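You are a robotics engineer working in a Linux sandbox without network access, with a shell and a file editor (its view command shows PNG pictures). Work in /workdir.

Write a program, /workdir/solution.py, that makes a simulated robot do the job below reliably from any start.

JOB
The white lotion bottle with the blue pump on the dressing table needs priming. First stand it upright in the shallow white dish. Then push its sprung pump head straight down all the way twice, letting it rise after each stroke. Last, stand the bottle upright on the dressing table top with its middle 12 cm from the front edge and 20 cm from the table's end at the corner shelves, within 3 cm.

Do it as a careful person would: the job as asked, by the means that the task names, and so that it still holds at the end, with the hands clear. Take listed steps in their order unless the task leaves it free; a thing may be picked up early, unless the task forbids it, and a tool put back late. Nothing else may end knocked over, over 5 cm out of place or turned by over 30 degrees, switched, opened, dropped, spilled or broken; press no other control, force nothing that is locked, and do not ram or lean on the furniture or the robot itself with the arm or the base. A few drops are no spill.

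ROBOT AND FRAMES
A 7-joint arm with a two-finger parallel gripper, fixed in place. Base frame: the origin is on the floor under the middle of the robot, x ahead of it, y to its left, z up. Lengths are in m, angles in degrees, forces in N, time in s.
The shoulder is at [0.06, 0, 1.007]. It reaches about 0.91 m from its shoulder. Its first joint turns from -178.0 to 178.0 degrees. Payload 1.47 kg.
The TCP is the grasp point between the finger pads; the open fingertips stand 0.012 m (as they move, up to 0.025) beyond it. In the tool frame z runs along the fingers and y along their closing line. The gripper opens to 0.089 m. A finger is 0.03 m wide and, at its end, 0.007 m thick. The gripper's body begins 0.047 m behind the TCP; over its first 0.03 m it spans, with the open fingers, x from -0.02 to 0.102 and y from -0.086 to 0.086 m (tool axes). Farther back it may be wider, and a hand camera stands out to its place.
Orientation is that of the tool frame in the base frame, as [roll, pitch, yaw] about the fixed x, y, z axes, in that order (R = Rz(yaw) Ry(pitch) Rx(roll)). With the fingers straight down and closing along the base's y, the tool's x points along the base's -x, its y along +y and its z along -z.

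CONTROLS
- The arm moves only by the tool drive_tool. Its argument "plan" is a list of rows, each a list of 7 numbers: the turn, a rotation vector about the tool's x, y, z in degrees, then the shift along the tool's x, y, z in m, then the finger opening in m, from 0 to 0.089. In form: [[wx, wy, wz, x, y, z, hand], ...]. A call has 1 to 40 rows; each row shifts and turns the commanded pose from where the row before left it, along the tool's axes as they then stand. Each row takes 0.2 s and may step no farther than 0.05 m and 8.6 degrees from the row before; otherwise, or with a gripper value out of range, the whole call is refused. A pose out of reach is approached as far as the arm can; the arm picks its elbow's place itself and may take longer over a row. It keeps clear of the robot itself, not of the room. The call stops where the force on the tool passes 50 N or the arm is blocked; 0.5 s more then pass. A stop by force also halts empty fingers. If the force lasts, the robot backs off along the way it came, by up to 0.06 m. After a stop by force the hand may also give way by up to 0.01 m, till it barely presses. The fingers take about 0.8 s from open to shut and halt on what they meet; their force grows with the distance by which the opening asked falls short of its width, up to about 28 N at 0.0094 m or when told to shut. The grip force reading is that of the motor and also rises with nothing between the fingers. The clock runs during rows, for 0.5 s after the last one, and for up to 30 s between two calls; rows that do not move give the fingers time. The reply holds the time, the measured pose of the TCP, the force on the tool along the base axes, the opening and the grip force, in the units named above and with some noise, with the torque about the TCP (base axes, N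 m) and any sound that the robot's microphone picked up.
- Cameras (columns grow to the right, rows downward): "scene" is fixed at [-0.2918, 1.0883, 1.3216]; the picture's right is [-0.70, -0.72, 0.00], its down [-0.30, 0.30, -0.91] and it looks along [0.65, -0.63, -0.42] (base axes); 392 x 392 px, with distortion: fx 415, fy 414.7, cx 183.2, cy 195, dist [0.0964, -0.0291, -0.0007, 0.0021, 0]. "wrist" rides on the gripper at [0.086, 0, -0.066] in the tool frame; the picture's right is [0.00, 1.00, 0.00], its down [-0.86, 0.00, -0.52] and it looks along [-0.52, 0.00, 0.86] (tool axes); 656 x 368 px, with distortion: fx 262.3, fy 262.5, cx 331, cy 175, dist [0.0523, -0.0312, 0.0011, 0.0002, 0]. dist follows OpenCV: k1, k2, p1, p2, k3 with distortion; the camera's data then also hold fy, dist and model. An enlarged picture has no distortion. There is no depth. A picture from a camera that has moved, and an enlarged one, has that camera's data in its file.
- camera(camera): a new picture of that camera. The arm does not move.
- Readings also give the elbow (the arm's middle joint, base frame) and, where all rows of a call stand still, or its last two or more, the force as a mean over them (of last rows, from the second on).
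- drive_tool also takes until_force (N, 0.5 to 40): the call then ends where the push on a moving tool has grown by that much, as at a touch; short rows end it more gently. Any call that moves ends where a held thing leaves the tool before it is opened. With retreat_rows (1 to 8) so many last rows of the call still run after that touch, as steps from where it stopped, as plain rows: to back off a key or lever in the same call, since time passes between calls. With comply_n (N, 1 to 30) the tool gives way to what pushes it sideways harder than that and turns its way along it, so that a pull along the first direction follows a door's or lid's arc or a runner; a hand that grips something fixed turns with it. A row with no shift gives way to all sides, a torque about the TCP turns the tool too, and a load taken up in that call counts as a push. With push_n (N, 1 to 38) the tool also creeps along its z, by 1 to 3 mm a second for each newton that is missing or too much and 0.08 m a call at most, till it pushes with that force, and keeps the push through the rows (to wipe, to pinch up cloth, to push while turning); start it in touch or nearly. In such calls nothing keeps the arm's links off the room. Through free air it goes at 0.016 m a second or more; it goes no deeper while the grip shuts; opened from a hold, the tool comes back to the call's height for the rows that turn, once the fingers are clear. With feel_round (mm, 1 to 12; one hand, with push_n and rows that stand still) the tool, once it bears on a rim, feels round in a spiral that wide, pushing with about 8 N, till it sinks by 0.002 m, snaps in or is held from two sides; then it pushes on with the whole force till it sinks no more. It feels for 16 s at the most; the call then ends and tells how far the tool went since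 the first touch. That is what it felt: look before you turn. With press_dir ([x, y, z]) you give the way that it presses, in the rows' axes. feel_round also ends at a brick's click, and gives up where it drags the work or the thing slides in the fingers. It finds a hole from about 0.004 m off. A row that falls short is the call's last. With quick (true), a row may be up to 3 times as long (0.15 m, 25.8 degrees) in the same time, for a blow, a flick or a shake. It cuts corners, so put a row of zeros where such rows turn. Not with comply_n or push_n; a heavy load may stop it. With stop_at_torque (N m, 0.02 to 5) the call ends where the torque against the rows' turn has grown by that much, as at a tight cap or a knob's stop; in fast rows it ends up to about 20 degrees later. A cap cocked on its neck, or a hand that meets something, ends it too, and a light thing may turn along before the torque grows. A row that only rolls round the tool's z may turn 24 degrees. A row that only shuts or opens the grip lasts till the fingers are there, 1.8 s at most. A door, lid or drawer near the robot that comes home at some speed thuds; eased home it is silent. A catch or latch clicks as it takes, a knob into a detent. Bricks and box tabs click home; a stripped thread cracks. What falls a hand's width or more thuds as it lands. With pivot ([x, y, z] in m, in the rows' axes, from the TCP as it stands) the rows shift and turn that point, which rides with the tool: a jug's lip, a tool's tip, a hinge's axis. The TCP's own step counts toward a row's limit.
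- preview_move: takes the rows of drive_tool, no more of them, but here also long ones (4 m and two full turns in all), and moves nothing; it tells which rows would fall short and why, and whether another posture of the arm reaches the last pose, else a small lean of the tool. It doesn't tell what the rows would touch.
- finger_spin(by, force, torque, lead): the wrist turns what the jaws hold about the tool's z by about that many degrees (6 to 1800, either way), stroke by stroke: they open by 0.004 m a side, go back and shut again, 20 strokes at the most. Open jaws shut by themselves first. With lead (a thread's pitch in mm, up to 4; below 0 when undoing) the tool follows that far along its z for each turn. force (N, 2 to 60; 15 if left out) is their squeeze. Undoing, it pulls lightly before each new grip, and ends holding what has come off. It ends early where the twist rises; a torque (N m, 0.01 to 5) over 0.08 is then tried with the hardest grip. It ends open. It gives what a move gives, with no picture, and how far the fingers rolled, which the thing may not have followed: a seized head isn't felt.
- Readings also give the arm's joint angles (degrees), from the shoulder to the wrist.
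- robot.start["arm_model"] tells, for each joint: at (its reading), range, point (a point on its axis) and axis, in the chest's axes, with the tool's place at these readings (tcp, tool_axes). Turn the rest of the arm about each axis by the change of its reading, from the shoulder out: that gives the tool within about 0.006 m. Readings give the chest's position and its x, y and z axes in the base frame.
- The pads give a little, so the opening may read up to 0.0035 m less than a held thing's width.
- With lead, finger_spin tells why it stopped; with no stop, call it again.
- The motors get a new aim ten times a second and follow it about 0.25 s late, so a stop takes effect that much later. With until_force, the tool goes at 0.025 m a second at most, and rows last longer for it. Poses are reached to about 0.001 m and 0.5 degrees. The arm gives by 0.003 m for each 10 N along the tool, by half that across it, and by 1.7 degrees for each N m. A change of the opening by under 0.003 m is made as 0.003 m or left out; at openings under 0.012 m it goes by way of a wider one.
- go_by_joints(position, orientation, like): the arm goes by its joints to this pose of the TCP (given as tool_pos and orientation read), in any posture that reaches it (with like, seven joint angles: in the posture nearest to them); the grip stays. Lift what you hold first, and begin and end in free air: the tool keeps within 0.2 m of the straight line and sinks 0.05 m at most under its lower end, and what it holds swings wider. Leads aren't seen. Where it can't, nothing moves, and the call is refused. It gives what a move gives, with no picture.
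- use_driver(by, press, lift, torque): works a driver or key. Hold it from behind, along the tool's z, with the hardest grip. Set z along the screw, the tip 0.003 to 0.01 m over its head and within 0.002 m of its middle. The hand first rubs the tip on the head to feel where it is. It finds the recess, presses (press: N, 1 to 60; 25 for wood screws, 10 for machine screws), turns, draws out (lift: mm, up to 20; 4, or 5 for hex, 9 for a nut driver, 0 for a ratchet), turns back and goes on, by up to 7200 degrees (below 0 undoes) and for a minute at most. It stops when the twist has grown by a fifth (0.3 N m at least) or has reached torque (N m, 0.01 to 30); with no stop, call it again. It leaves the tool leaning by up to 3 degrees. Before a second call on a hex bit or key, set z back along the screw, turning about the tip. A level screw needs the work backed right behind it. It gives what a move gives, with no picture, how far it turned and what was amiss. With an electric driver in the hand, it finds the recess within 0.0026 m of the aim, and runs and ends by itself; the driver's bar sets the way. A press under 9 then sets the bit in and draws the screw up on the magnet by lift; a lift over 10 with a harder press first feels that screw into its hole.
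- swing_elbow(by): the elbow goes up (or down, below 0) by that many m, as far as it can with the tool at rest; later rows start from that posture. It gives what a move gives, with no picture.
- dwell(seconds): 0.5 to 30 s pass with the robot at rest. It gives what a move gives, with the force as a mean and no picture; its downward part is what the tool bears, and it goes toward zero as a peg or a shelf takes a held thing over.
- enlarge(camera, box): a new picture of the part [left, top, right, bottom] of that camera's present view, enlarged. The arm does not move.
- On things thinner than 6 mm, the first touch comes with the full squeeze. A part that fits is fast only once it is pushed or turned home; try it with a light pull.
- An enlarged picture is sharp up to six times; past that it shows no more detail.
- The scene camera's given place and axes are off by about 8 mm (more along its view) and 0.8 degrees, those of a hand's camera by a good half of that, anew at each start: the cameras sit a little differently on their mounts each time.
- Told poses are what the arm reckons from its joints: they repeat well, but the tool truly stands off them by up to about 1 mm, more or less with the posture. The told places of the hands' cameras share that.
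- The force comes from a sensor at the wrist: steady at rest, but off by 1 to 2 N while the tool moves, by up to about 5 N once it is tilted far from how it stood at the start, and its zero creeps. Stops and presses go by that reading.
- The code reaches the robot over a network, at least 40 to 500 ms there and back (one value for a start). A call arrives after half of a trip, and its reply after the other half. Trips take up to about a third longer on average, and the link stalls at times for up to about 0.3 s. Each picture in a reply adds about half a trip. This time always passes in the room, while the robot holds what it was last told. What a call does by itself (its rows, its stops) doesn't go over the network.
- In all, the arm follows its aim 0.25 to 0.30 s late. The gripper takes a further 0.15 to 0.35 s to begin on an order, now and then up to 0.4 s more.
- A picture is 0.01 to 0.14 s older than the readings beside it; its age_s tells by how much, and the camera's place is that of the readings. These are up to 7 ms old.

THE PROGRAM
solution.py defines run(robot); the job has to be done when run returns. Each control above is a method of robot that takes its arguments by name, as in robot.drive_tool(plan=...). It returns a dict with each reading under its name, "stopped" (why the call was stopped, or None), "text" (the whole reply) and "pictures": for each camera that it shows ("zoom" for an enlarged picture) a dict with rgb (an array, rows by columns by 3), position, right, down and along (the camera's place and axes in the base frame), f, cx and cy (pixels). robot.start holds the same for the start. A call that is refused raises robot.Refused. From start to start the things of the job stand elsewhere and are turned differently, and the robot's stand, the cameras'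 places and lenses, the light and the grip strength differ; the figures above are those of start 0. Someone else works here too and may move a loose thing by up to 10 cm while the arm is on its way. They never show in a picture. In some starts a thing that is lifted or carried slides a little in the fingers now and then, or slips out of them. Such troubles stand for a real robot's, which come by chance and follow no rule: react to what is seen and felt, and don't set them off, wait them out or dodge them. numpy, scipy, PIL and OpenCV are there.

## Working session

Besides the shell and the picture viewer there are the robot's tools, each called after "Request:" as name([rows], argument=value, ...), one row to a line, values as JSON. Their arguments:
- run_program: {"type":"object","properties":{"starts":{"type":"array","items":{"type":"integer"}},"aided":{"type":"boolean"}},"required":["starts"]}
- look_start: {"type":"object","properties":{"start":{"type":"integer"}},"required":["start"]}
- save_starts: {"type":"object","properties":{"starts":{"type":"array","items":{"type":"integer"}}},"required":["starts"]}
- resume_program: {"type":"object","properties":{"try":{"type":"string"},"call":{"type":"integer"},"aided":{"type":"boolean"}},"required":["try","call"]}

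Start 0 reads:
t: 0.0
tool_pos: [0.2995, 0.1143, 1.1796]
orientation: [-180.0, 0.0, -180.0]
contact_force: [0.0, 0.0, 0.0]
moment: [0.0, 0.0, 0.0]
grip_width: 0.0887
grip_force: 0.1
joint angles: [63.7, -39.9, -20.3, 112.4, -13.4, 105.2, -135.8]
elbow: [0.0099, -0.1429, 1.263]
chest position: [-0.0, 0.0003, 1.007]
chest axes: [[1.0, 0.0, 0.0], [0.0, 1.0, 0.0], [0.0, 0.0, 1.0]]
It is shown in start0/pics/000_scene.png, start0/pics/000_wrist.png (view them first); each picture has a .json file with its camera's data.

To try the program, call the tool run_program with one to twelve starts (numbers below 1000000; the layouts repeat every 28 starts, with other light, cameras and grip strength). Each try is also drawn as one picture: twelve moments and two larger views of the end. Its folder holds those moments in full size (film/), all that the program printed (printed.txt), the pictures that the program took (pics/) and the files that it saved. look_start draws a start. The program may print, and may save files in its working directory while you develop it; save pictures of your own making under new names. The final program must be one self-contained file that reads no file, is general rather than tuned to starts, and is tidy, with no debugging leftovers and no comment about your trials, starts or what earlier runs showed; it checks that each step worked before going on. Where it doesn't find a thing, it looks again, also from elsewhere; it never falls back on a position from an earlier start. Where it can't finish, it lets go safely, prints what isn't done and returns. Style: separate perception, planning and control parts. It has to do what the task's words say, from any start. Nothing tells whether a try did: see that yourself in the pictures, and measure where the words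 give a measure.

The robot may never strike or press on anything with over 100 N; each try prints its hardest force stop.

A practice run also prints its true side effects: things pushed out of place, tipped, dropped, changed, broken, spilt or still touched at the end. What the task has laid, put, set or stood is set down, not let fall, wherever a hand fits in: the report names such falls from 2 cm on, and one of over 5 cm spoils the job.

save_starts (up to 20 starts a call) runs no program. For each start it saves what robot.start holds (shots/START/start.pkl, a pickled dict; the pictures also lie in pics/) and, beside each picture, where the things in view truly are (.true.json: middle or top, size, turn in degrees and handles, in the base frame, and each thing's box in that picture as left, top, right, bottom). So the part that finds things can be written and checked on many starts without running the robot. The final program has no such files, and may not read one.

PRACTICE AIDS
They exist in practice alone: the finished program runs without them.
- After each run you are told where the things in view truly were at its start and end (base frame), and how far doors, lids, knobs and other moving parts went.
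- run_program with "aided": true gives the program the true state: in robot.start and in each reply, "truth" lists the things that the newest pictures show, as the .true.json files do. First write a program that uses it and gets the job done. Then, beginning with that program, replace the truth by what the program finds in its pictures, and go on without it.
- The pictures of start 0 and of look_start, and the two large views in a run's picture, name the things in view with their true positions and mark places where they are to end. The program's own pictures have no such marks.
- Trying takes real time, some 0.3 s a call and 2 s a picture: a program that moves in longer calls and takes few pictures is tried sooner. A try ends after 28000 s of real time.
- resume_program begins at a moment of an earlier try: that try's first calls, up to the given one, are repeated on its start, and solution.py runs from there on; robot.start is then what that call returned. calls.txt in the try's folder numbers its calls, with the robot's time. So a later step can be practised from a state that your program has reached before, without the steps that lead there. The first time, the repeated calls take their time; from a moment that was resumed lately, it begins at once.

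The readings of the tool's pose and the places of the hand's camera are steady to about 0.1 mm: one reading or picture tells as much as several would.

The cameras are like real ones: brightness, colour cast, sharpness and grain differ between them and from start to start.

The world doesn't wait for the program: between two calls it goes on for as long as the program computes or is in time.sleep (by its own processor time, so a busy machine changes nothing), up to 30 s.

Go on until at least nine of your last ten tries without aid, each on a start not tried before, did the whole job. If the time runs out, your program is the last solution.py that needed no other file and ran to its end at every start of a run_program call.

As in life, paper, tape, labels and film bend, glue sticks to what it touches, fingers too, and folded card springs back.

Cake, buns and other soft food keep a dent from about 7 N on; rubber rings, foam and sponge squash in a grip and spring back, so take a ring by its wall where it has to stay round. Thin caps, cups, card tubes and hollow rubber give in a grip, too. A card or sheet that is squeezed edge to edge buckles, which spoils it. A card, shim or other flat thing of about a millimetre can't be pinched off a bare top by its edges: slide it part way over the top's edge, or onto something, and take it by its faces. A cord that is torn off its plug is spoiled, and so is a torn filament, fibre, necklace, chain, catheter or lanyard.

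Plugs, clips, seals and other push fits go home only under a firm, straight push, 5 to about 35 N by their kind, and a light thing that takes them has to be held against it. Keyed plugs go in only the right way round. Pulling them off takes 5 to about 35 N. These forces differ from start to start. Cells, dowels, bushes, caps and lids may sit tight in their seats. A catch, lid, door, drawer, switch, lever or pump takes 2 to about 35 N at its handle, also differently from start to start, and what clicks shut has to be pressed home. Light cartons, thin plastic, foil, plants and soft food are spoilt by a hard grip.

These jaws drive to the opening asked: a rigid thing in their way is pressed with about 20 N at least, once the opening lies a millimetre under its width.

```bash
cd /workdir; ls -laR . | head -50; cat start0/pics/*.json; nproc; python3 -V
```

```text
.:
total 16
drwxr-xr-x  4 agent agent 4096 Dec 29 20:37 .
drwxr-xr-x 22 root  root  4096 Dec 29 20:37 ..
drwxr-xr-x  2 agent agent 4096 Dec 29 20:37 pics
drwxr-xr-x  3 agent agent 4096 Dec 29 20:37 start0

./pics:
total 8
drwxr-xr-x 2 agent agent 4096 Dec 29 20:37 .
drwxr-xr-x 4 agent agent 4096 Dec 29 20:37 ..

./start0:
total 12
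drwxr-xr-x 3 agent agent 4096 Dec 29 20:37 .
drwxr-xr-x 4 agent agent 4096 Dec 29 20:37 ..
drwxr-xr-x 2 agent agent 4096 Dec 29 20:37 pics

./start0/pics:
total 604
drwxr-xr-x 2 agent agent   4096 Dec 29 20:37 .
drwxr-xr-x 3 agent agent   4096 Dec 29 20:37 ..
-rw-r--r-- 1 agent agent    278 Jan  1  1970 000_scene.json
-rw-r--r-- 1 agent agent 229855 Jan  1  1970 000_scene.png
-rw-r--r-- 1 agent agent    273 Jan  1  1970 000_wrist.json
-rw-r--r-- 1 agent agent 366016 Jan  1  1970 000_wrist.png
{"position": [-0.2918, 1.0883, 1.3216], "right": [-0.698, -0.7161, 0.0], "down": [-0.3029, 0.2952, -0.9062], "along": [0.6489, -0.6325, -0.4229], "f": 415.0, "cx": 183.2, "cy": 195.0, "fy": 414.7, "dist": [0.0964, -0.0291, -0.0007, 0.0021, 0], "model": "radial", "age_s": 0.067}{"position": [0.213, 0.1139, 1.2454], "right": [0.0001, 1.0, -0.0003], "down": [0.8552, 0.0001, 0.5182], "along": [0.5182, -0.0004, -0.8552], "f": 262.3, "cx": 331.0, "cy": 175.0, "fy": 262.5, "dist": [0.0523, -0.0312, 0.0011, 0.0002, 0], "model": "radial", "age_s": 0.052}2
Python 3.13.15
```

View /workdir/start0/pics/000_scene.png

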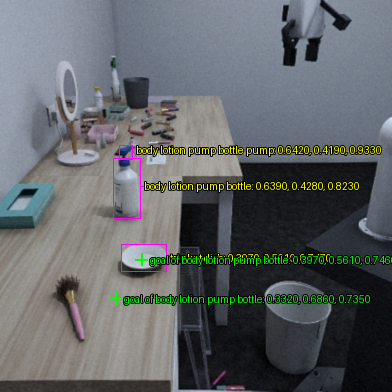

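View /workdir/start0/pics/000_wrist.png

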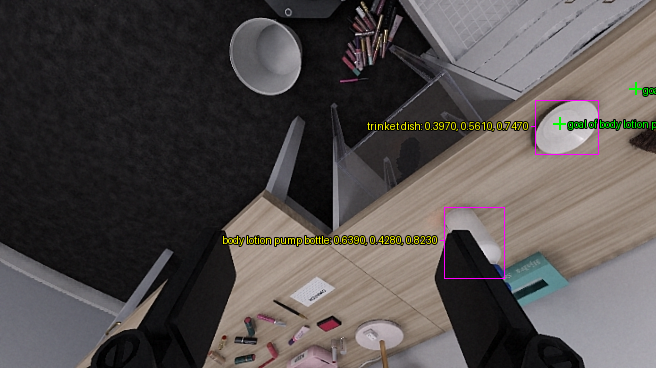

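Request:
save_starts(starts=[0,1,2,3,4,5,6,7,8,9,10,11,12,13,14,15,16,17,18,19])

```text
shots/0: start.pkl, pics/000_scene.true.json, pics/000_wrist.true.json
shots/1: start.pkl, pics/000_scene.true.json, pics/000_wrist.true.json
shots/2: start.pkl, pics/000_scene.true.json, pics/000_wrist.true.json
shots/3: start.pkl, pics/000_scene.true.json, pics/000_wrist.true.json
shots/4: start.pkl, pics/000_scene.true.json, pics/000_wrist.true.json
shots/5: start.pkl, pics/000_scene.true.json, pics/000_wrist.true.json
shots/6: start.pkl, pics/000_scene.true.json, pics/000_wrist.true.json
shots/7: start.pkl, pics/000_scene.true.json, pics/000_wrist.true.json
shots/8: start.pkl, pics/000_scene.true.json, pics/000_wrist.true.json
shots/9: start.pkl, pics/000_scene.true.json, pics/000_wrist.true.json
shots/10: start.pkl, pics/000_scene.true.json, pics/000_wrist.true.json
shots/11: start.pkl, pics/000_scene.true.json, pics/000_wrist.true.json
shots/12: start.pkl, pics/000_scene.true.json, pics/000_wrist.true.json
shots/13: start.pkl, pics/000_scene.true.json, pics/000_wrist.true.json
shots/14: start.pkl, pics/000_scene.true.json, pics/000_wrist.true.json
shots/15: start.pkl, pics/000_scene.true.json, pics/000_wrist.true.json
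shots/16: start.pkl, pics/000_scene.true.json, pics/000_wrist.true.json
shots/17: start.pkl, pics/000_scene.true.json, pics/000_wrist.true.json
shots/18: start.pkl, pics/000_scene.true.json, pics/000_wrist.true.json
shots/19: start.pkl, pics/000_scene.true.json, pics/000_wrist.true.json
```

Request:
look_start(start=1)

```text
t: 0.0
tool_pos: [0.1542, 0.36, 1.2193]
orientation: [180.0, 0.0, 180.0]
contact_force: [0.0, 0.0, 0.0]
moment: [0.0, 0.0, 0.0]
grip_width: 0.0888
grip_force: 0.1
joint angles: [74.3, -13.1, 0.7, 88.4, 0.2, 104.8, -104.8]
elbow: [0.0549, -0.014, 1.304]
chest position: [-0.0001, -0.0002, 1.0069]
chest axes: [[1.0, 0.0004, 0.0], [-0.0004, 1.0, 0.0], [0.0, 0.0, 1.0]]
pictures: runs/002_start1/pics/000_scene.png, runs/002_start1/pics/000_wrist.png
```

Request:
save_starts(starts=[20,21,22,23,24,25,26,27,28,29,30,31,32,33,34,35,36,37,38,39])

```text
shots/20: start.pkl, pics/000_scene.true.json, pics/000_wrist.true.json
shots/21: start.pkl, pics/000_scene.true.json, pics/000_wrist.true.json
shots/22: start.pkl, pics/000_scene.true.json, pics/000_wrist.true.json
shots/23: start.pkl, pics/000_scene.true.json, pics/000_wrist.true.json
shots/24: start.pkl, pics/000_scene.true.json, pics/000_wrist.true.json
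shots/25: start.pkl, pics/000_scene.true.json, pics/000_wrist.true.json
shots/26: start.pkl, pics/000_scene.true.json, pics/000_wrist.true.json
shots/27: start.pkl, pics/000_scene.true.json, pics/000_wrist.true.json
shots/28: start.pkl, pics/000_scene.true.json, pics/000_wrist.true.json
shots/29: start.pkl, pics/000_scene.true.json, pics/000_wrist.true.json
shots/30: start.pkl, pics/000_scene.true.json, pics/000_wrist.true.json
shots/31: start.pkl, pics/000_scene.true.json, pics/000_wrist.true.json
shots/32: start.pkl, pics/000_scene.true.json, pics/000_wrist.true.json
shots/33: start.pkl, pics/000_scene.true.json, pics/000_wrist.true.json
shots/34: start.pkl, pics/000_scene.true.json, pics/000_wrist.true.json
shots/35: start.pkl, pics/000_scene.true.json, pics/000_wrist.true.json
shots/36: start.pkl, pics/000_scene.true.json, pics/000_wrist.true.json
shots/37: start.pkl, pics/000_scene.true.json, pics/000_wrist.true.json
shots/38: start.pkl, pics/000_scene.true.json, pics/000_wrist.true.json
shots/39: start.pkl, pics/000_scene.true.json, pics/000_wrist.true.json
```

```bash
cd /workdir; ls -R shots/0; cat shots/0/pics/*.true.json; python3 -c "
import pickle
d=pickle.load(open('shots/0/start.pkl','rb'))
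for k,v in d.items():
    if k=='pictures':
        for c,p in v.items():
            print(c,{a:(b.shape if a=='rgb' else b) for a,b in p.items()})
    else: print(k,repr(v))
"
```

```text
shots/0:
pics
start.pkl

shots/0/pics:
000_scene.json
000_scene.png
000_scene.true.json
000_wrist.json
000_wrist.png
000_wrist.true.json
{"time_s": 0.0, "things": [{"name": "body lotion pump bottle", "centre": [0.639, 0.428, 0.823], "size": [0.072, 0.072, 0.177], "yaw": 110.0, "tilt": 0, "foot_top_z": [0.735, 0.912], "box": [113, 158, 140, 218]}, {"name": "trinket dish", "centre": [0.397, 0.561, 0.747], "size": [0.11, 0.11, 0.024], "yaw": -101.0, "tilt": 0, "foot_top_z": [0.735, 0.759], "box": [121, 244, 166, 271]}, {"name": "body lotion pump bottle pump", "centre": [0.642, 0.419, 0.933], "handles": [[0.639, 0.428, 0.94]], "moves": "slides", "axis": [0.0, 0.0, -1.0], "now": -0.0, "shut_open": [0.0, 0.013], "box": [119, 145, 132, 159]}, {"name": "dressing table top", "top": [0.559, 0.573, 0.735], "size": [0.8, 0.36], "yaw": -45.0}]}{"time_s": 0.0, "things": [{"name": "body lotion pump bottle", "centre": [0.639, 0.428, 0.823], "size": [0.072, 0.072, 0.177], "yaw": 110.0, "tilt": 0, "foot_top_z": [0.735, 0.912], "box": [444, 207, 504, 278]}, {"name": "trinket dish", "centre": [0.397, 0.561, 0.747], "size": [0.11, 0.11, 0.024], "yaw": -101.0, "tilt": 0, "foot_top_z": [0.735, 0.759], "box": [535, 100, 598, 154]}, {"name": "body lotion pump bottle pump", "centre": [0.642, 0.419, 0.933], "handles": [[0.639, 0.428, 0.94]], "moves": "slides", "axis": [0.0, 0.0, -1.0], "now": -0.0, "shut_open": [0.0, 0.013]}, {"name": "dressing table top", "top": [0.559, 0.573, 0.735], "size": [0.8, 0.36], "yaw": -45.0}]}stopped None
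text 't: 0.0\ntool_pos: [0.2995, 0.1143, 1.1796]\norientation: [-180.0, 0.0, -180.0]\ncontact_force: [0.0, 0.0, 0.0]\nmoment: [0.0, 0.0, 0.0]\ngrip_width: 0.0887\ngrip_force: 0.1\njoint angles: [63.7, -39.9, -20.3, 112.4, -13.4, 105.2, -135.8]\nelbow: [0.0099, -0.1429, 1.263]\nchest position: [-0.0, 0.0003, 1.007]\nchest axes: [[1.0, 0.0, 0.0], [0.0, 1.0, 0.0], [0.0, 0.0, 1.0]]'
t 0.0
tool_pos [0.2995, 0.1143, 1.1796]
orientation [-180.0, 0.0, -180.0]
contact_force [0.0, 0.0, 0.0]
moment [0.0, 0.0, 0.0]
grip_width 0.0887
grip_force 0.1
joint angles [63.7, -39.9, -20.3, 112.4, -13.4, 105.2, -135.8]
elbow [0.0099, -0.1429, 1.263]
chest position [-0.0, 0.0003, 1.007]
chest axes [[1.0, 0.0, 0.0], [0.0, 1.0, 0.0], [0.0, 0.0, 1.0]]
scene {'position': array([-0.2918,  1.0883,  1.3216]), 'right': array([-0.698 , -0.7161,  0.    ]), 'down': array([-0.3029,  0.2952, -0.9062]), 'along': array([ 0.6489, -0.6325, -0.4229]), 'f': 415.0, 'cx': 183.2, 'cy': 195.0, 'fy': 414.7, 'dist': array([ 0.0964, -0.0291, -0.0007,  0.0021,  0.    ]), 'model': 'radial', 'age_s': 0.067, 'rgb': (392, 392, 3)}
wrist {'position': array([0.213 , 0.1139, 1.2454]), 'right': array([ 1.e-04,  1.e+00, -3.e-04]), 'down': array([8.552e-01, 1.000e-04, 5.182e-01]), 'along': array([ 5.182e-01, -4.000e-04, -8.552e-01]), 'f': 262.3, 'cx': 331.0, 'cy': 175.0, 'fy': 262.5, 'dist': array([ 0.0523, -0.0312,  0.0011,  0.0002,  0.    ]), 'model': 'radial', 'age_s': 0.052, 'rgb': (368, 656, 3)}
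arm_model {'at': [63.65, -39.87, -20.33, 112.4, -13.36, 105.23, -135.8], 'range': [[-175.0, 175.0], [-116.0, 118.0], [-175.0, 175.0], [-3.0, 181.0], [-175.0, 175.0], [-95.0, 178.0], [-175.0, 175.0]], 'point': [[0.06, 0.0, 0.0], [0.06, 0.0, 0.0], [-0.0234, -0.1683, 0.2249], [0.0098, -0.1426, 0.2564], [0.2449, 0.0611, 0.4193], [0.2449, 0.0611, 0.4193], [0.2994, 0.1142, 0.3224]], 'axis': [[0.0, 0.0, 1.0], [-0.8961, 0.4438, 0.0], [-0.2845, -0.5745, 0.7675], [-0.722, 0.6551, 0.2227], [0.6916, 0.6726, 0.2633], [-0.6972, 0.7169, -0.0001], [0.0005, 0.0003, -1.0]], 'slides': [False, False, False, False, False, False, False], 'tcp': [0.2995, 0.1142, 0.1726], 'tool_axes': [[-1.0, 0.0, -0.0005], [0.0, 1.0, 0.0003], [0.0005, 0.0003, -1.0]]}
```

View /workdir/runs/002_start1/pics/000_scene.png

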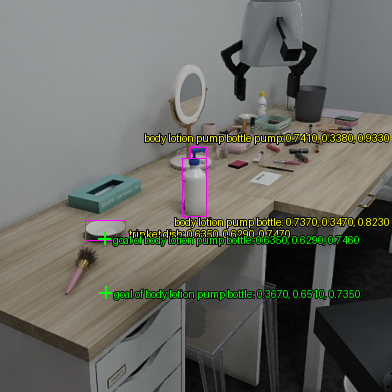

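```bash
cd /workdir; mkdir -p dev; cat > dev/sheet.py <<'E'
import pickle,json,numpy as np,cv2
for k in range(0,28,12):
    ims=[]
    for s in range(k,k+12):
        d=pickle.load(open(f'shots/{s}/start.pkl','rb'))
        im=d['pictures']['scene']['rgb'][:,:,::-1].copy()
        im=cv2.resize(im,(392,392)); cv2.putText(im,str(s),(5,20),0,0.7,(0,255,255),2); ims.append(im)
    cv2.imwrite(f'dev/sheet_scene{k}.png',np.vstack([np.hstack(ims[i:i+4]) for i in (0,4,8)]))
    ims=[]
    for s in range(k,k+12):
        d=pickle.load(open(f'shots/{s}/start.pkl','rb'))
        im=d['pictures']['wrist']['rgb'][:,:,::-1].copy()
        cv2.putText(im,str(s),(5,20),0,0.7,(0,255,255),2); ims.append(im)
    cv2.imwrite(f'dev/sheet_wrist{k}.png',np.vstack([np.hstack(ims[i:i+3]) for i in (0,3,6,9)]))
for s in range(40):
    d=pickle.load(open(f'shots/{s}/start.pkl','rb'))
    th={}
    for c in ('scene','wrist'):
        for t in json.load(open(f'shots/{s}/pics/000_{c}.true.json'))['things']: th[t['name']]=t
    b=th.get('body lotion pump bottle');di=th.get('trinket dish');T=th.get('dressing table top');p=th.get('body lotion pump bottle pump')
    y=np.radians(T['yaw']);u=np.array([np.cos(y),np.sin(y)]);v=np.array([-u[1],u[0]])
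    loc=lambda q:np.round([(np.array(q[:2])-T['top'][:2])@u,(np.array(q[:2])-T['top'][:2])@v],3)
    print(s,'B',b and (b['centre'],b['size'],b['yaw'],loc(b['centre'])),'D',di and (di['centre'],di['size'],loc(di['centre'])),'T',T['top'],T['size'],T['yaw'],'rob',loc([0,0]),'P',p and (p['handles'][0][2],p['shut_open'][1]),d['tool_pos'],[n for n in th if n not in('body lotion pump bottle','trinket dish','dressing table top','body lotion pump bottle pump')])
E
python3 dev/sheet.py
```

```text
0 B ([0.639, 0.428, 0.823], [0.072, 0.072, 0.177], 110.0, array([ 0.159, -0.046])) D ([0.397, 0.561, 0.747], [0.11, 0.11, 0.024], array([-0.106, -0.123])) T [0.559, 0.573, 0.735] [0.8, 0.36] -45.0 rob [ 0.01 -0.8 ] P (0.94, 0.013) [0.2995, 0.1143, 1.1796] []
1 B ([0.737, 0.347, 0.823], [0.072, 0.072, 0.177], 109.0, array([ 0.236, -0.034])) D ([0.635, 0.629, 0.747], [0.11, 0.11, 0.024], array([-0.035,  0.093])) T [0.594, 0.538, 0.735] [0.8, 0.36] -45.0 rob [-0.04 -0.8 ] P (0.94, 0.013) [0.1542, 0.36, 1.2193] []
2 B ([0.7, 0.357, 0.823], [0.072, 0.072, 0.177], 43.0, array([ 0.153, -0.052])) D ([0.65, 0.626, 0.747], [0.11, 0.11, 0.024], array([-0.073,  0.103])) T [0.629, 0.502, 0.735] [0.8, 0.36] -45.0 rob [-0.09 -0.8 ] P (0.94, 0.013) [0.4139, 0.2337, 1.1678] []
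3 B ([0.689, 0.366, 0.823], [0.072, 0.072, 0.177], 137.0, array([ 0.188, -0.054])) D ([0.637, 0.47, 0.747], [0.11, 0.11, 0.024], array([ 0.078, -0.017])) T [0.594, 0.537, 0.735] [0.8, 0.36] -45.0 rob [-0.04 -0.8 ] P (0.94, 0.013) [0.3089, 0.2653, 1.1693] []
4 B ([0.662, 0.458, 0.823], [0.072, 0.072, 0.177], -131.0, array([ 0.105, -0.008])) D ([0.443, 0.578, 0.747], [0.11, 0.11, 0.024], array([-0.135, -0.078])) T [0.594, 0.538, 0.735] [0.8, 0.36] -45.0 rob [-0.04 -0.8 ] P (0.94, 0.013) [0.3756, 0.032, 1.1214] []
5 B ([0.68, 0.393, 0.823], [0.072, 0.072, 0.177], -153.0, array([ 0.213, -0.042])) D ([0.619, 0.635, 0.747], [0.11, 0.11, 0.024], array([-0.001,  0.086])) T [0.559, 0.573, 0.735] [0.8, 0.36] -45.0 rob [ 0.01 -0.8 ] P (0.94, 0.013) [0.1307, 0.3932, 1.1323] []
6 B ([0.761, 0.352, 0.823], [0.072, 0.072, 0.177], -59.0, array([ 0.249, -0.013])) D ([0.701, 0.495, 0.747], [0.11, 0.11, 0.024], array([0.105, 0.046])) T [0.594, 0.537, 0.735] [0.8, 0.36] -45.0 rob [-0.04 -0.8 ] P (0.94, 0.013) [0.2825, 0.3666, 1.2023] []
7 B ([0.615, 0.508, 0.823], [0.072, 0.072, 0.177], 14.0, array([ 0.086, -0.006])) D ([0.473, 0.592, 0.747], [0.11, 0.11, 0.024], array([-0.074, -0.047])) T [0.558, 0.573, 0.735] [0.8, 0.36] -45.0 rob [ 0.011 -0.8  ] P (0.94, 0.013) [0.3418, 0.1916, 1.1428] []
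8 B ([0.62, 0.453, 0.823], [0.072, 0.072, 0.177], 13.0, array([ 0.078, -0.041])) D ([0.449, 0.489, 0.747], [0.11, 0.11, 0.024], array([-0.069, -0.136])) T [0.594, 0.537, 0.735] [0.8, 0.36] -45.0 rob [-0.04 -0.8 ] P (0.94, 0.013) [0.2019, 0.4739, 1.1447] []
9 B ([0.821, -0.278, 0.823], [0.072, 0.072, 0.177], 98.0, array([ 0.238, -0.029])) D ([0.867, -0.134, 0.747], [0.11, 0.11, 0.024], array([0.094, 0.017])) T [0.85, -0.04, 0.735] [0.8, 0.36] -90.0 rob [-0.04 -0.85] P (0.94, 0.013) [0.3019, -0.4128, 1.1524] []
10 B ([0.656, 0.443, 0.823], [0.072, 0.072, 0.177], -165.0, array([ 0.061, -0.023])) D ([0.609, 0.607, 0.747], [0.11, 0.11, 0.024], array([-0.088,  0.06 ])) T [0.629, 0.502, 0.735] [0.8, 0.36] -45.0 rob [-0.09 -0.8 ] P (0.94, 0.013) [0.2341, 0.3817, 1.1958] []
11 B ([0.707, 0.477, 0.823], [0.072, 0.072, 0.177], -30.0, array([ 0.123, -0.013])) D ([0.59, 0.565, 0.747], [0.11, 0.11, 0.024], array([-0.022, -0.033])) T [0.629, 0.573, 0.735] [0.8, 0.36] -45.0 rob [-0.04 -0.85] P (0.94, 0.013) [0.021, 0.3809, 1.212] []
12 B ([0.771, 0.341, 0.823], [0.072, 0.072, 0.177], 73.0, array([ 0.264, -0.014])) D ([0.643, 0.49, 0.747], [0.11, 0.11, 0.024], array([0.069, 0.001])) T [0.594, 0.538, 0.735] [0.8, 0.36] -45.0 rob [-0.04 -0.8 ] P (0.94, 0.013) [0.3758, 0.1101, 1.178] []
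13 B ([0.786, 0.279, 0.823], [0.072, 0.072, 0.177], -41.0, array([ 0.269, -0.047])) D ([0.675, 0.49, 0.747], [0.11, 0.11, 0.024], array([0.041, 0.024])) T [0.629, 0.502, 0.735] [0.8, 0.36] -45.0 rob [-0.09 -0.8 ] P (0.94, 0.013) [0.3186, -0.0331, 1.1787] []
14 B ([0.782, 0.406, 0.823], [0.072, 0.072, 0.177], -140.0, array([ 0.226, -0.01 ])) D ([0.596, 0.421, 0.747], [0.11, 0.11, 0.024], array([ 0.084, -0.131])) T [0.629, 0.573, 0.735] [0.8, 0.36] -45.0 rob [-0.04 -0.85] P (0.94, 0.013) [0.2983, 0.1176, 1.2071] []
15 B ([0.757, 0.353, 0.823], [0.072, 0.072, 0.177], 118.0, array([ 0.246, -0.016])) D ([0.678, 0.54, 0.747], [0.11, 0.11, 0.024], array([0.058, 0.061])) T [0.594, 0.538, 0.735] [0.8, 0.36] -45.0 rob [-0.04 -0.8 ] P (0.94, 0.013) [0.3465, 0.2241, 1.2175] []
16 B ([0.821, -0.193, 0.823], [0.072, 0.072, 0.177], -74.0, array([ 0.103, -0.029])) D ([0.726, -0.018, 0.747], [0.11, 0.11, 0.024], array([-0.072, -0.124])) T [0.85, -0.09, 0.735] [0.8, 0.36] -90.0 rob [-0.09 -0.85] P (0.94, 0.013) [0.3338, 0.2579, 1.1611] []
17 B ([0.594, 0.581, 0.823], [0.072, 0.072, 0.177], 65.0, array([-0.03 , -0.019])) D ([0.566, 0.439, 0.747], [0.11, 0.11, 0.024], array([ 0.05 , -0.139])) T [0.629, 0.573, 0.735] [0.8, 0.36] -45.0 rob [-0.04 -0.85] P (0.94, 0.013) [0.4607, 0.0453, 1.1381] []
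18 B ([0.739, 0.369, 0.823], [0.072, 0.072, 0.177], -133.0, array([ 0.222, -0.017])) D ([0.534, 0.388, 0.747], [0.11, 0.11, 0.024], array([ 0.064, -0.148])) T [0.594, 0.538, 0.735] [0.8, 0.36] -45.0 rob [-0.04 -0.8 ] P (0.94, 0.013) [0.4037, 0.0766, 1.1573] []
19 B ([0.668, 0.333, 0.823], [0.072, 0.072, 0.177], -161.0, array([ 0.047, -0.042])) D ([0.665, 0.605, 0.747], [0.11, 0.11, 0.024], array([-0.148,  0.148])) T [0.665, 0.396, 0.735] [0.8, 0.36] -45.0 rob [-0.19 -0.75] P (0.94, 0.013) [0.3336, 0.244, 1.1319] []
20 B ([0.762, 0.32, 0.823], [0.072, 0.072, 0.177], -162.0, array([ 0.272, -0.035])) D ([0.537, 0.412, 0.747], [0.11, 0.11, 0.024], array([ 0.048, -0.129])) T [0.594, 0.537, 0.735] [0.8, 0.36] -45.0 rob [-0.04 -0.8 ] P (0.94, 0.013) [0.1523, 0.3294, 1.1563] []
21 B ([0.741, 0.382, 0.823], [0.072, 0.072, 0.177], -141.0, array([ 0.264, -0.006])) D ([0.653, 0.576, 0.747], [0.11, 0.11, 0.024], array([0.064, 0.069])) T [0.559, 0.573, 0.735] [0.8, 0.36] -45.0 rob [ 0.01 -0.8 ] P (0.94, 0.013) [0.2561, 0.3861, 1.1708] []
22 B ([0.708, -0.252, 0.823], [0.072, 0.072, 0.177], 21.0, array([ 0.062, -0.042])) D ([0.897, -0.155, 0.747], [0.11, 0.11, 0.024], array([-0.035,  0.147])) T [0.75, -0.19, 0.735] [0.8, 0.36] -90.0 rob [-0.19 -0.75] P (0.94, 0.013) [0.2994, -0.2681, 1.2092] []
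23 B ([0.799, -0.297, 0.823], [0.072, 0.072, 0.177], 21.0, array([ 0.257, -0.051])) D ([0.705, -0.166, 0.747], [0.11, 0.11, 0.024], array([ 0.126, -0.145])) T [0.85, -0.04, 0.735] [0.8, 0.36] -90.0 rob [-0.04 -0.85] P (0.94, 0.013) [0.3512, -0.3014, 1.2172] []
24 B ([0.799, -0.306, 0.823], [0.072, 0.072, 0.177], 112.0, array([ 0.266, -0.001])) D ([0.733, -0.169, 0.747], [0.11, 0.11, 0.024], array([ 0.129, -0.067])) T [0.8, -0.04, 0.735] [0.8, 0.36] -90.0 rob [-0.04 -0.8 ] P (0.94, 0.013) [0.3848, -0.0729, 1.1604] []
25 B ([0.683, 0.372, 0.823], [0.072, 0.072, 0.177], 168.0, array([ 0.18 , -0.054])) D ([0.484, 0.445, 0.747], [0.11, 0.11, 0.024], array([-0.012, -0.144])) T [0.594, 0.538, 0.735] [0.8, 0.36] -45.0 rob [-0.04 -0.8 ] P (0.94, 0.013) [0.0861, 0.3692, 1.1859] []
26 B ([0.771, 0.35, 0.823], [0.072, 0.072, 0.177], 66.0, array([ 0.258, -0.008])) D ([0.676, 0.567, 0.747], [0.11, 0.11, 0.024], array([0.037, 0.078])) T [0.594, 0.538, 0.735] [0.8, 0.36] -45.0 rob [-0.04 -0.8 ] P (0.94, 0.013) [0.39, -0.035, 1.1918] []
27 B ([0.738, 0.344, 0.823], [0.072, 0.072, 0.177], 120.0, array([ 0.239, -0.035])) D ([0.489, 0.441, 0.747], [0.11, 0.11, 0.024], array([-0.006, -0.143])) T [0.594, 0.538, 0.735] [0.8, 0.36] -45.0 rob [-0.04 -0.8 ] P (0.94, 0.013) [0.2849, 0.2687, 1.2226] []
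28 B ([0.638, 0.428, 0.823], [0.072, 0.072, 0.177], 110.0, array([ 0.159, -0.046])) D ([0.396, 0.561, 0.747], [0.11, 0.11, 0.024], array([-0.106, -0.123])) T [0.558, 0.573, 0.735] [0.8, 0.36] -45.0 rob [ 0.011 -0.8  ] P (0.94, 0.013) [0.2341, 0.3679, 1.167] []
29 B ([0.737, 0.347, 0.823], [0.072, 0.072, 0.177], 109.0, array([ 0.236, -0.034])) D ([0.635, 0.629, 0.747], [0.11, 0.11, 0.024], array([-0.035,  0.093])) T [0.594, 0.538, 0.735] [0.8, 0.36] -45.0 rob [-0.04 -0.8 ] P (0.94, 0.013) [0.1361, 0.3597, 1.1483] []
30 B ([0.7, 0.357, 0.823], [0.072, 0.072, 0.177], 43.0, array([ 0.153, -0.052])) D ([0.65, 0.626, 0.747], [0.11, 0.11, 0.024], array([-0.073,  0.103])) T [0.629, 0.502, 0.735] [0.8, 0.36] -45.0 rob [-0.09 -0.8 ] P (0.94, 0.013) [0.2934, 0.128, 1.2136] []
31 B ([0.689, 0.367, 0.823], [0.072, 0.072, 0.177], 137.0, array([ 0.188, -0.054])) D ([0.637, 0.47, 0.747], [0.11, 0.11, 0.024], array([ 0.078, -0.018])) T [0.594, 0.538, 0.735] [0.8, 0.36] -45.0 rob [-0.04 -0.8 ] P (0.94, 0.013) [0.1904, 0.3549, 1.1985] []
32 B ([0.662, 0.458, 0.823], [0.072, 0.072, 0.177], -131.0, array([ 0.104, -0.008])) D ([0.443, 0.578, 0.747], [0.11, 0.11, 0.024], array([-0.136, -0.078])) T [0.594, 0.537, 0.735] [0.8, 0.36] -45.0 rob [-0.04 -0.8 ] P (0.94, 0.013) [0.2031, 0.3604, 1.1345] []
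33 B ([0.68, 0.393, 0.823], [0.072, 0.072, 0.177], -153.0, array([ 0.213, -0.042])) D ([0.619, 0.635, 0.747], [0.11, 0.11, 0.024], array([-0.001,  0.086])) T [0.559, 0.573, 0.735] [0.8, 0.36] -45.0 rob [ 0.01 -0.8 ] P (0.94, 0.013) [0.343, 0.311, 1.1842] []
34 B ([0.761, 0.352, 0.823], [0.072, 0.072, 0.177], -59.0, array([ 0.25 , -0.013])) D ([0.701, 0.495, 0.747], [0.11, 0.11, 0.024], array([0.106, 0.045])) T [0.594, 0.538, 0.735] [0.8, 0.36] -45.0 rob [-0.04 -0.8 ] P (0.94, 0.013) [0.1408, 0.3372, 1.2255] []
35 B ([0.615, 0.508, 0.823], [0.072, 0.072, 0.177], 14.0, array([ 0.086, -0.006])) D ([0.473, 0.592, 0.747], [0.11, 0.11, 0.024], array([-0.074, -0.047])) T [0.558, 0.573, 0.735] [0.8, 0.36] -45.0 rob [ 0.011 -0.8  ] P (0.94, 0.013) [0.0015, 0.3917, 1.2309] []
36 B ([0.62, 0.453, 0.823], [0.072, 0.072, 0.177], 13.0, array([ 0.078, -0.041])) D ([0.449, 0.489, 0.747], [0.11, 0.11, 0.024], array([-0.069, -0.136])) T [0.594, 0.537, 0.735] [0.8, 0.36] -45.0 rob [-0.04 -0.8 ] P (0.94, 0.013) [0.3918, -0.0011, 1.1444] []
37 B ([0.821, -0.278, 0.823], [0.072, 0.072, 0.177], 98.0, array([ 0.238, -0.029])) D ([0.867, -0.134, 0.747], [0.11, 0.11, 0.024], array([0.094, 0.017])) T [0.85, -0.04, 0.735] [0.8, 0.36] -90.0 rob [-0.04 -0.85] P (0.94, 0.013) [0.3945, 0.1751, 1.161] []
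38 B ([0.656, 0.443, 0.823], [0.072, 0.072, 0.177], -165.0, array([ 0.061, -0.023])) D ([0.609, 0.607, 0.747], [0.11, 0.11, 0.024], array([-0.088,  0.06 ])) T [0.629, 0.502, 0.735] [0.8, 0.36] -45.0 rob [-0.09 -0.8 ] P (0.94, 0.013) [0.3582, 0.2735, 1.2195] []
39 B ([0.707, 0.477, 0.823], [0.072, 0.072, 0.177], -30.0, array([ 0.123, -0.013])) D ([0.59, 0.565, 0.747], [0.11, 0.11, 0.024], array([-0.022, -0.033])) T [0.629, 0.573, 0.735] [0.8, 0.36] -45.0 rob [-0.04 -0.85] P (0.94, 0.013) [0.066, 0.3798, 1.158] []
```

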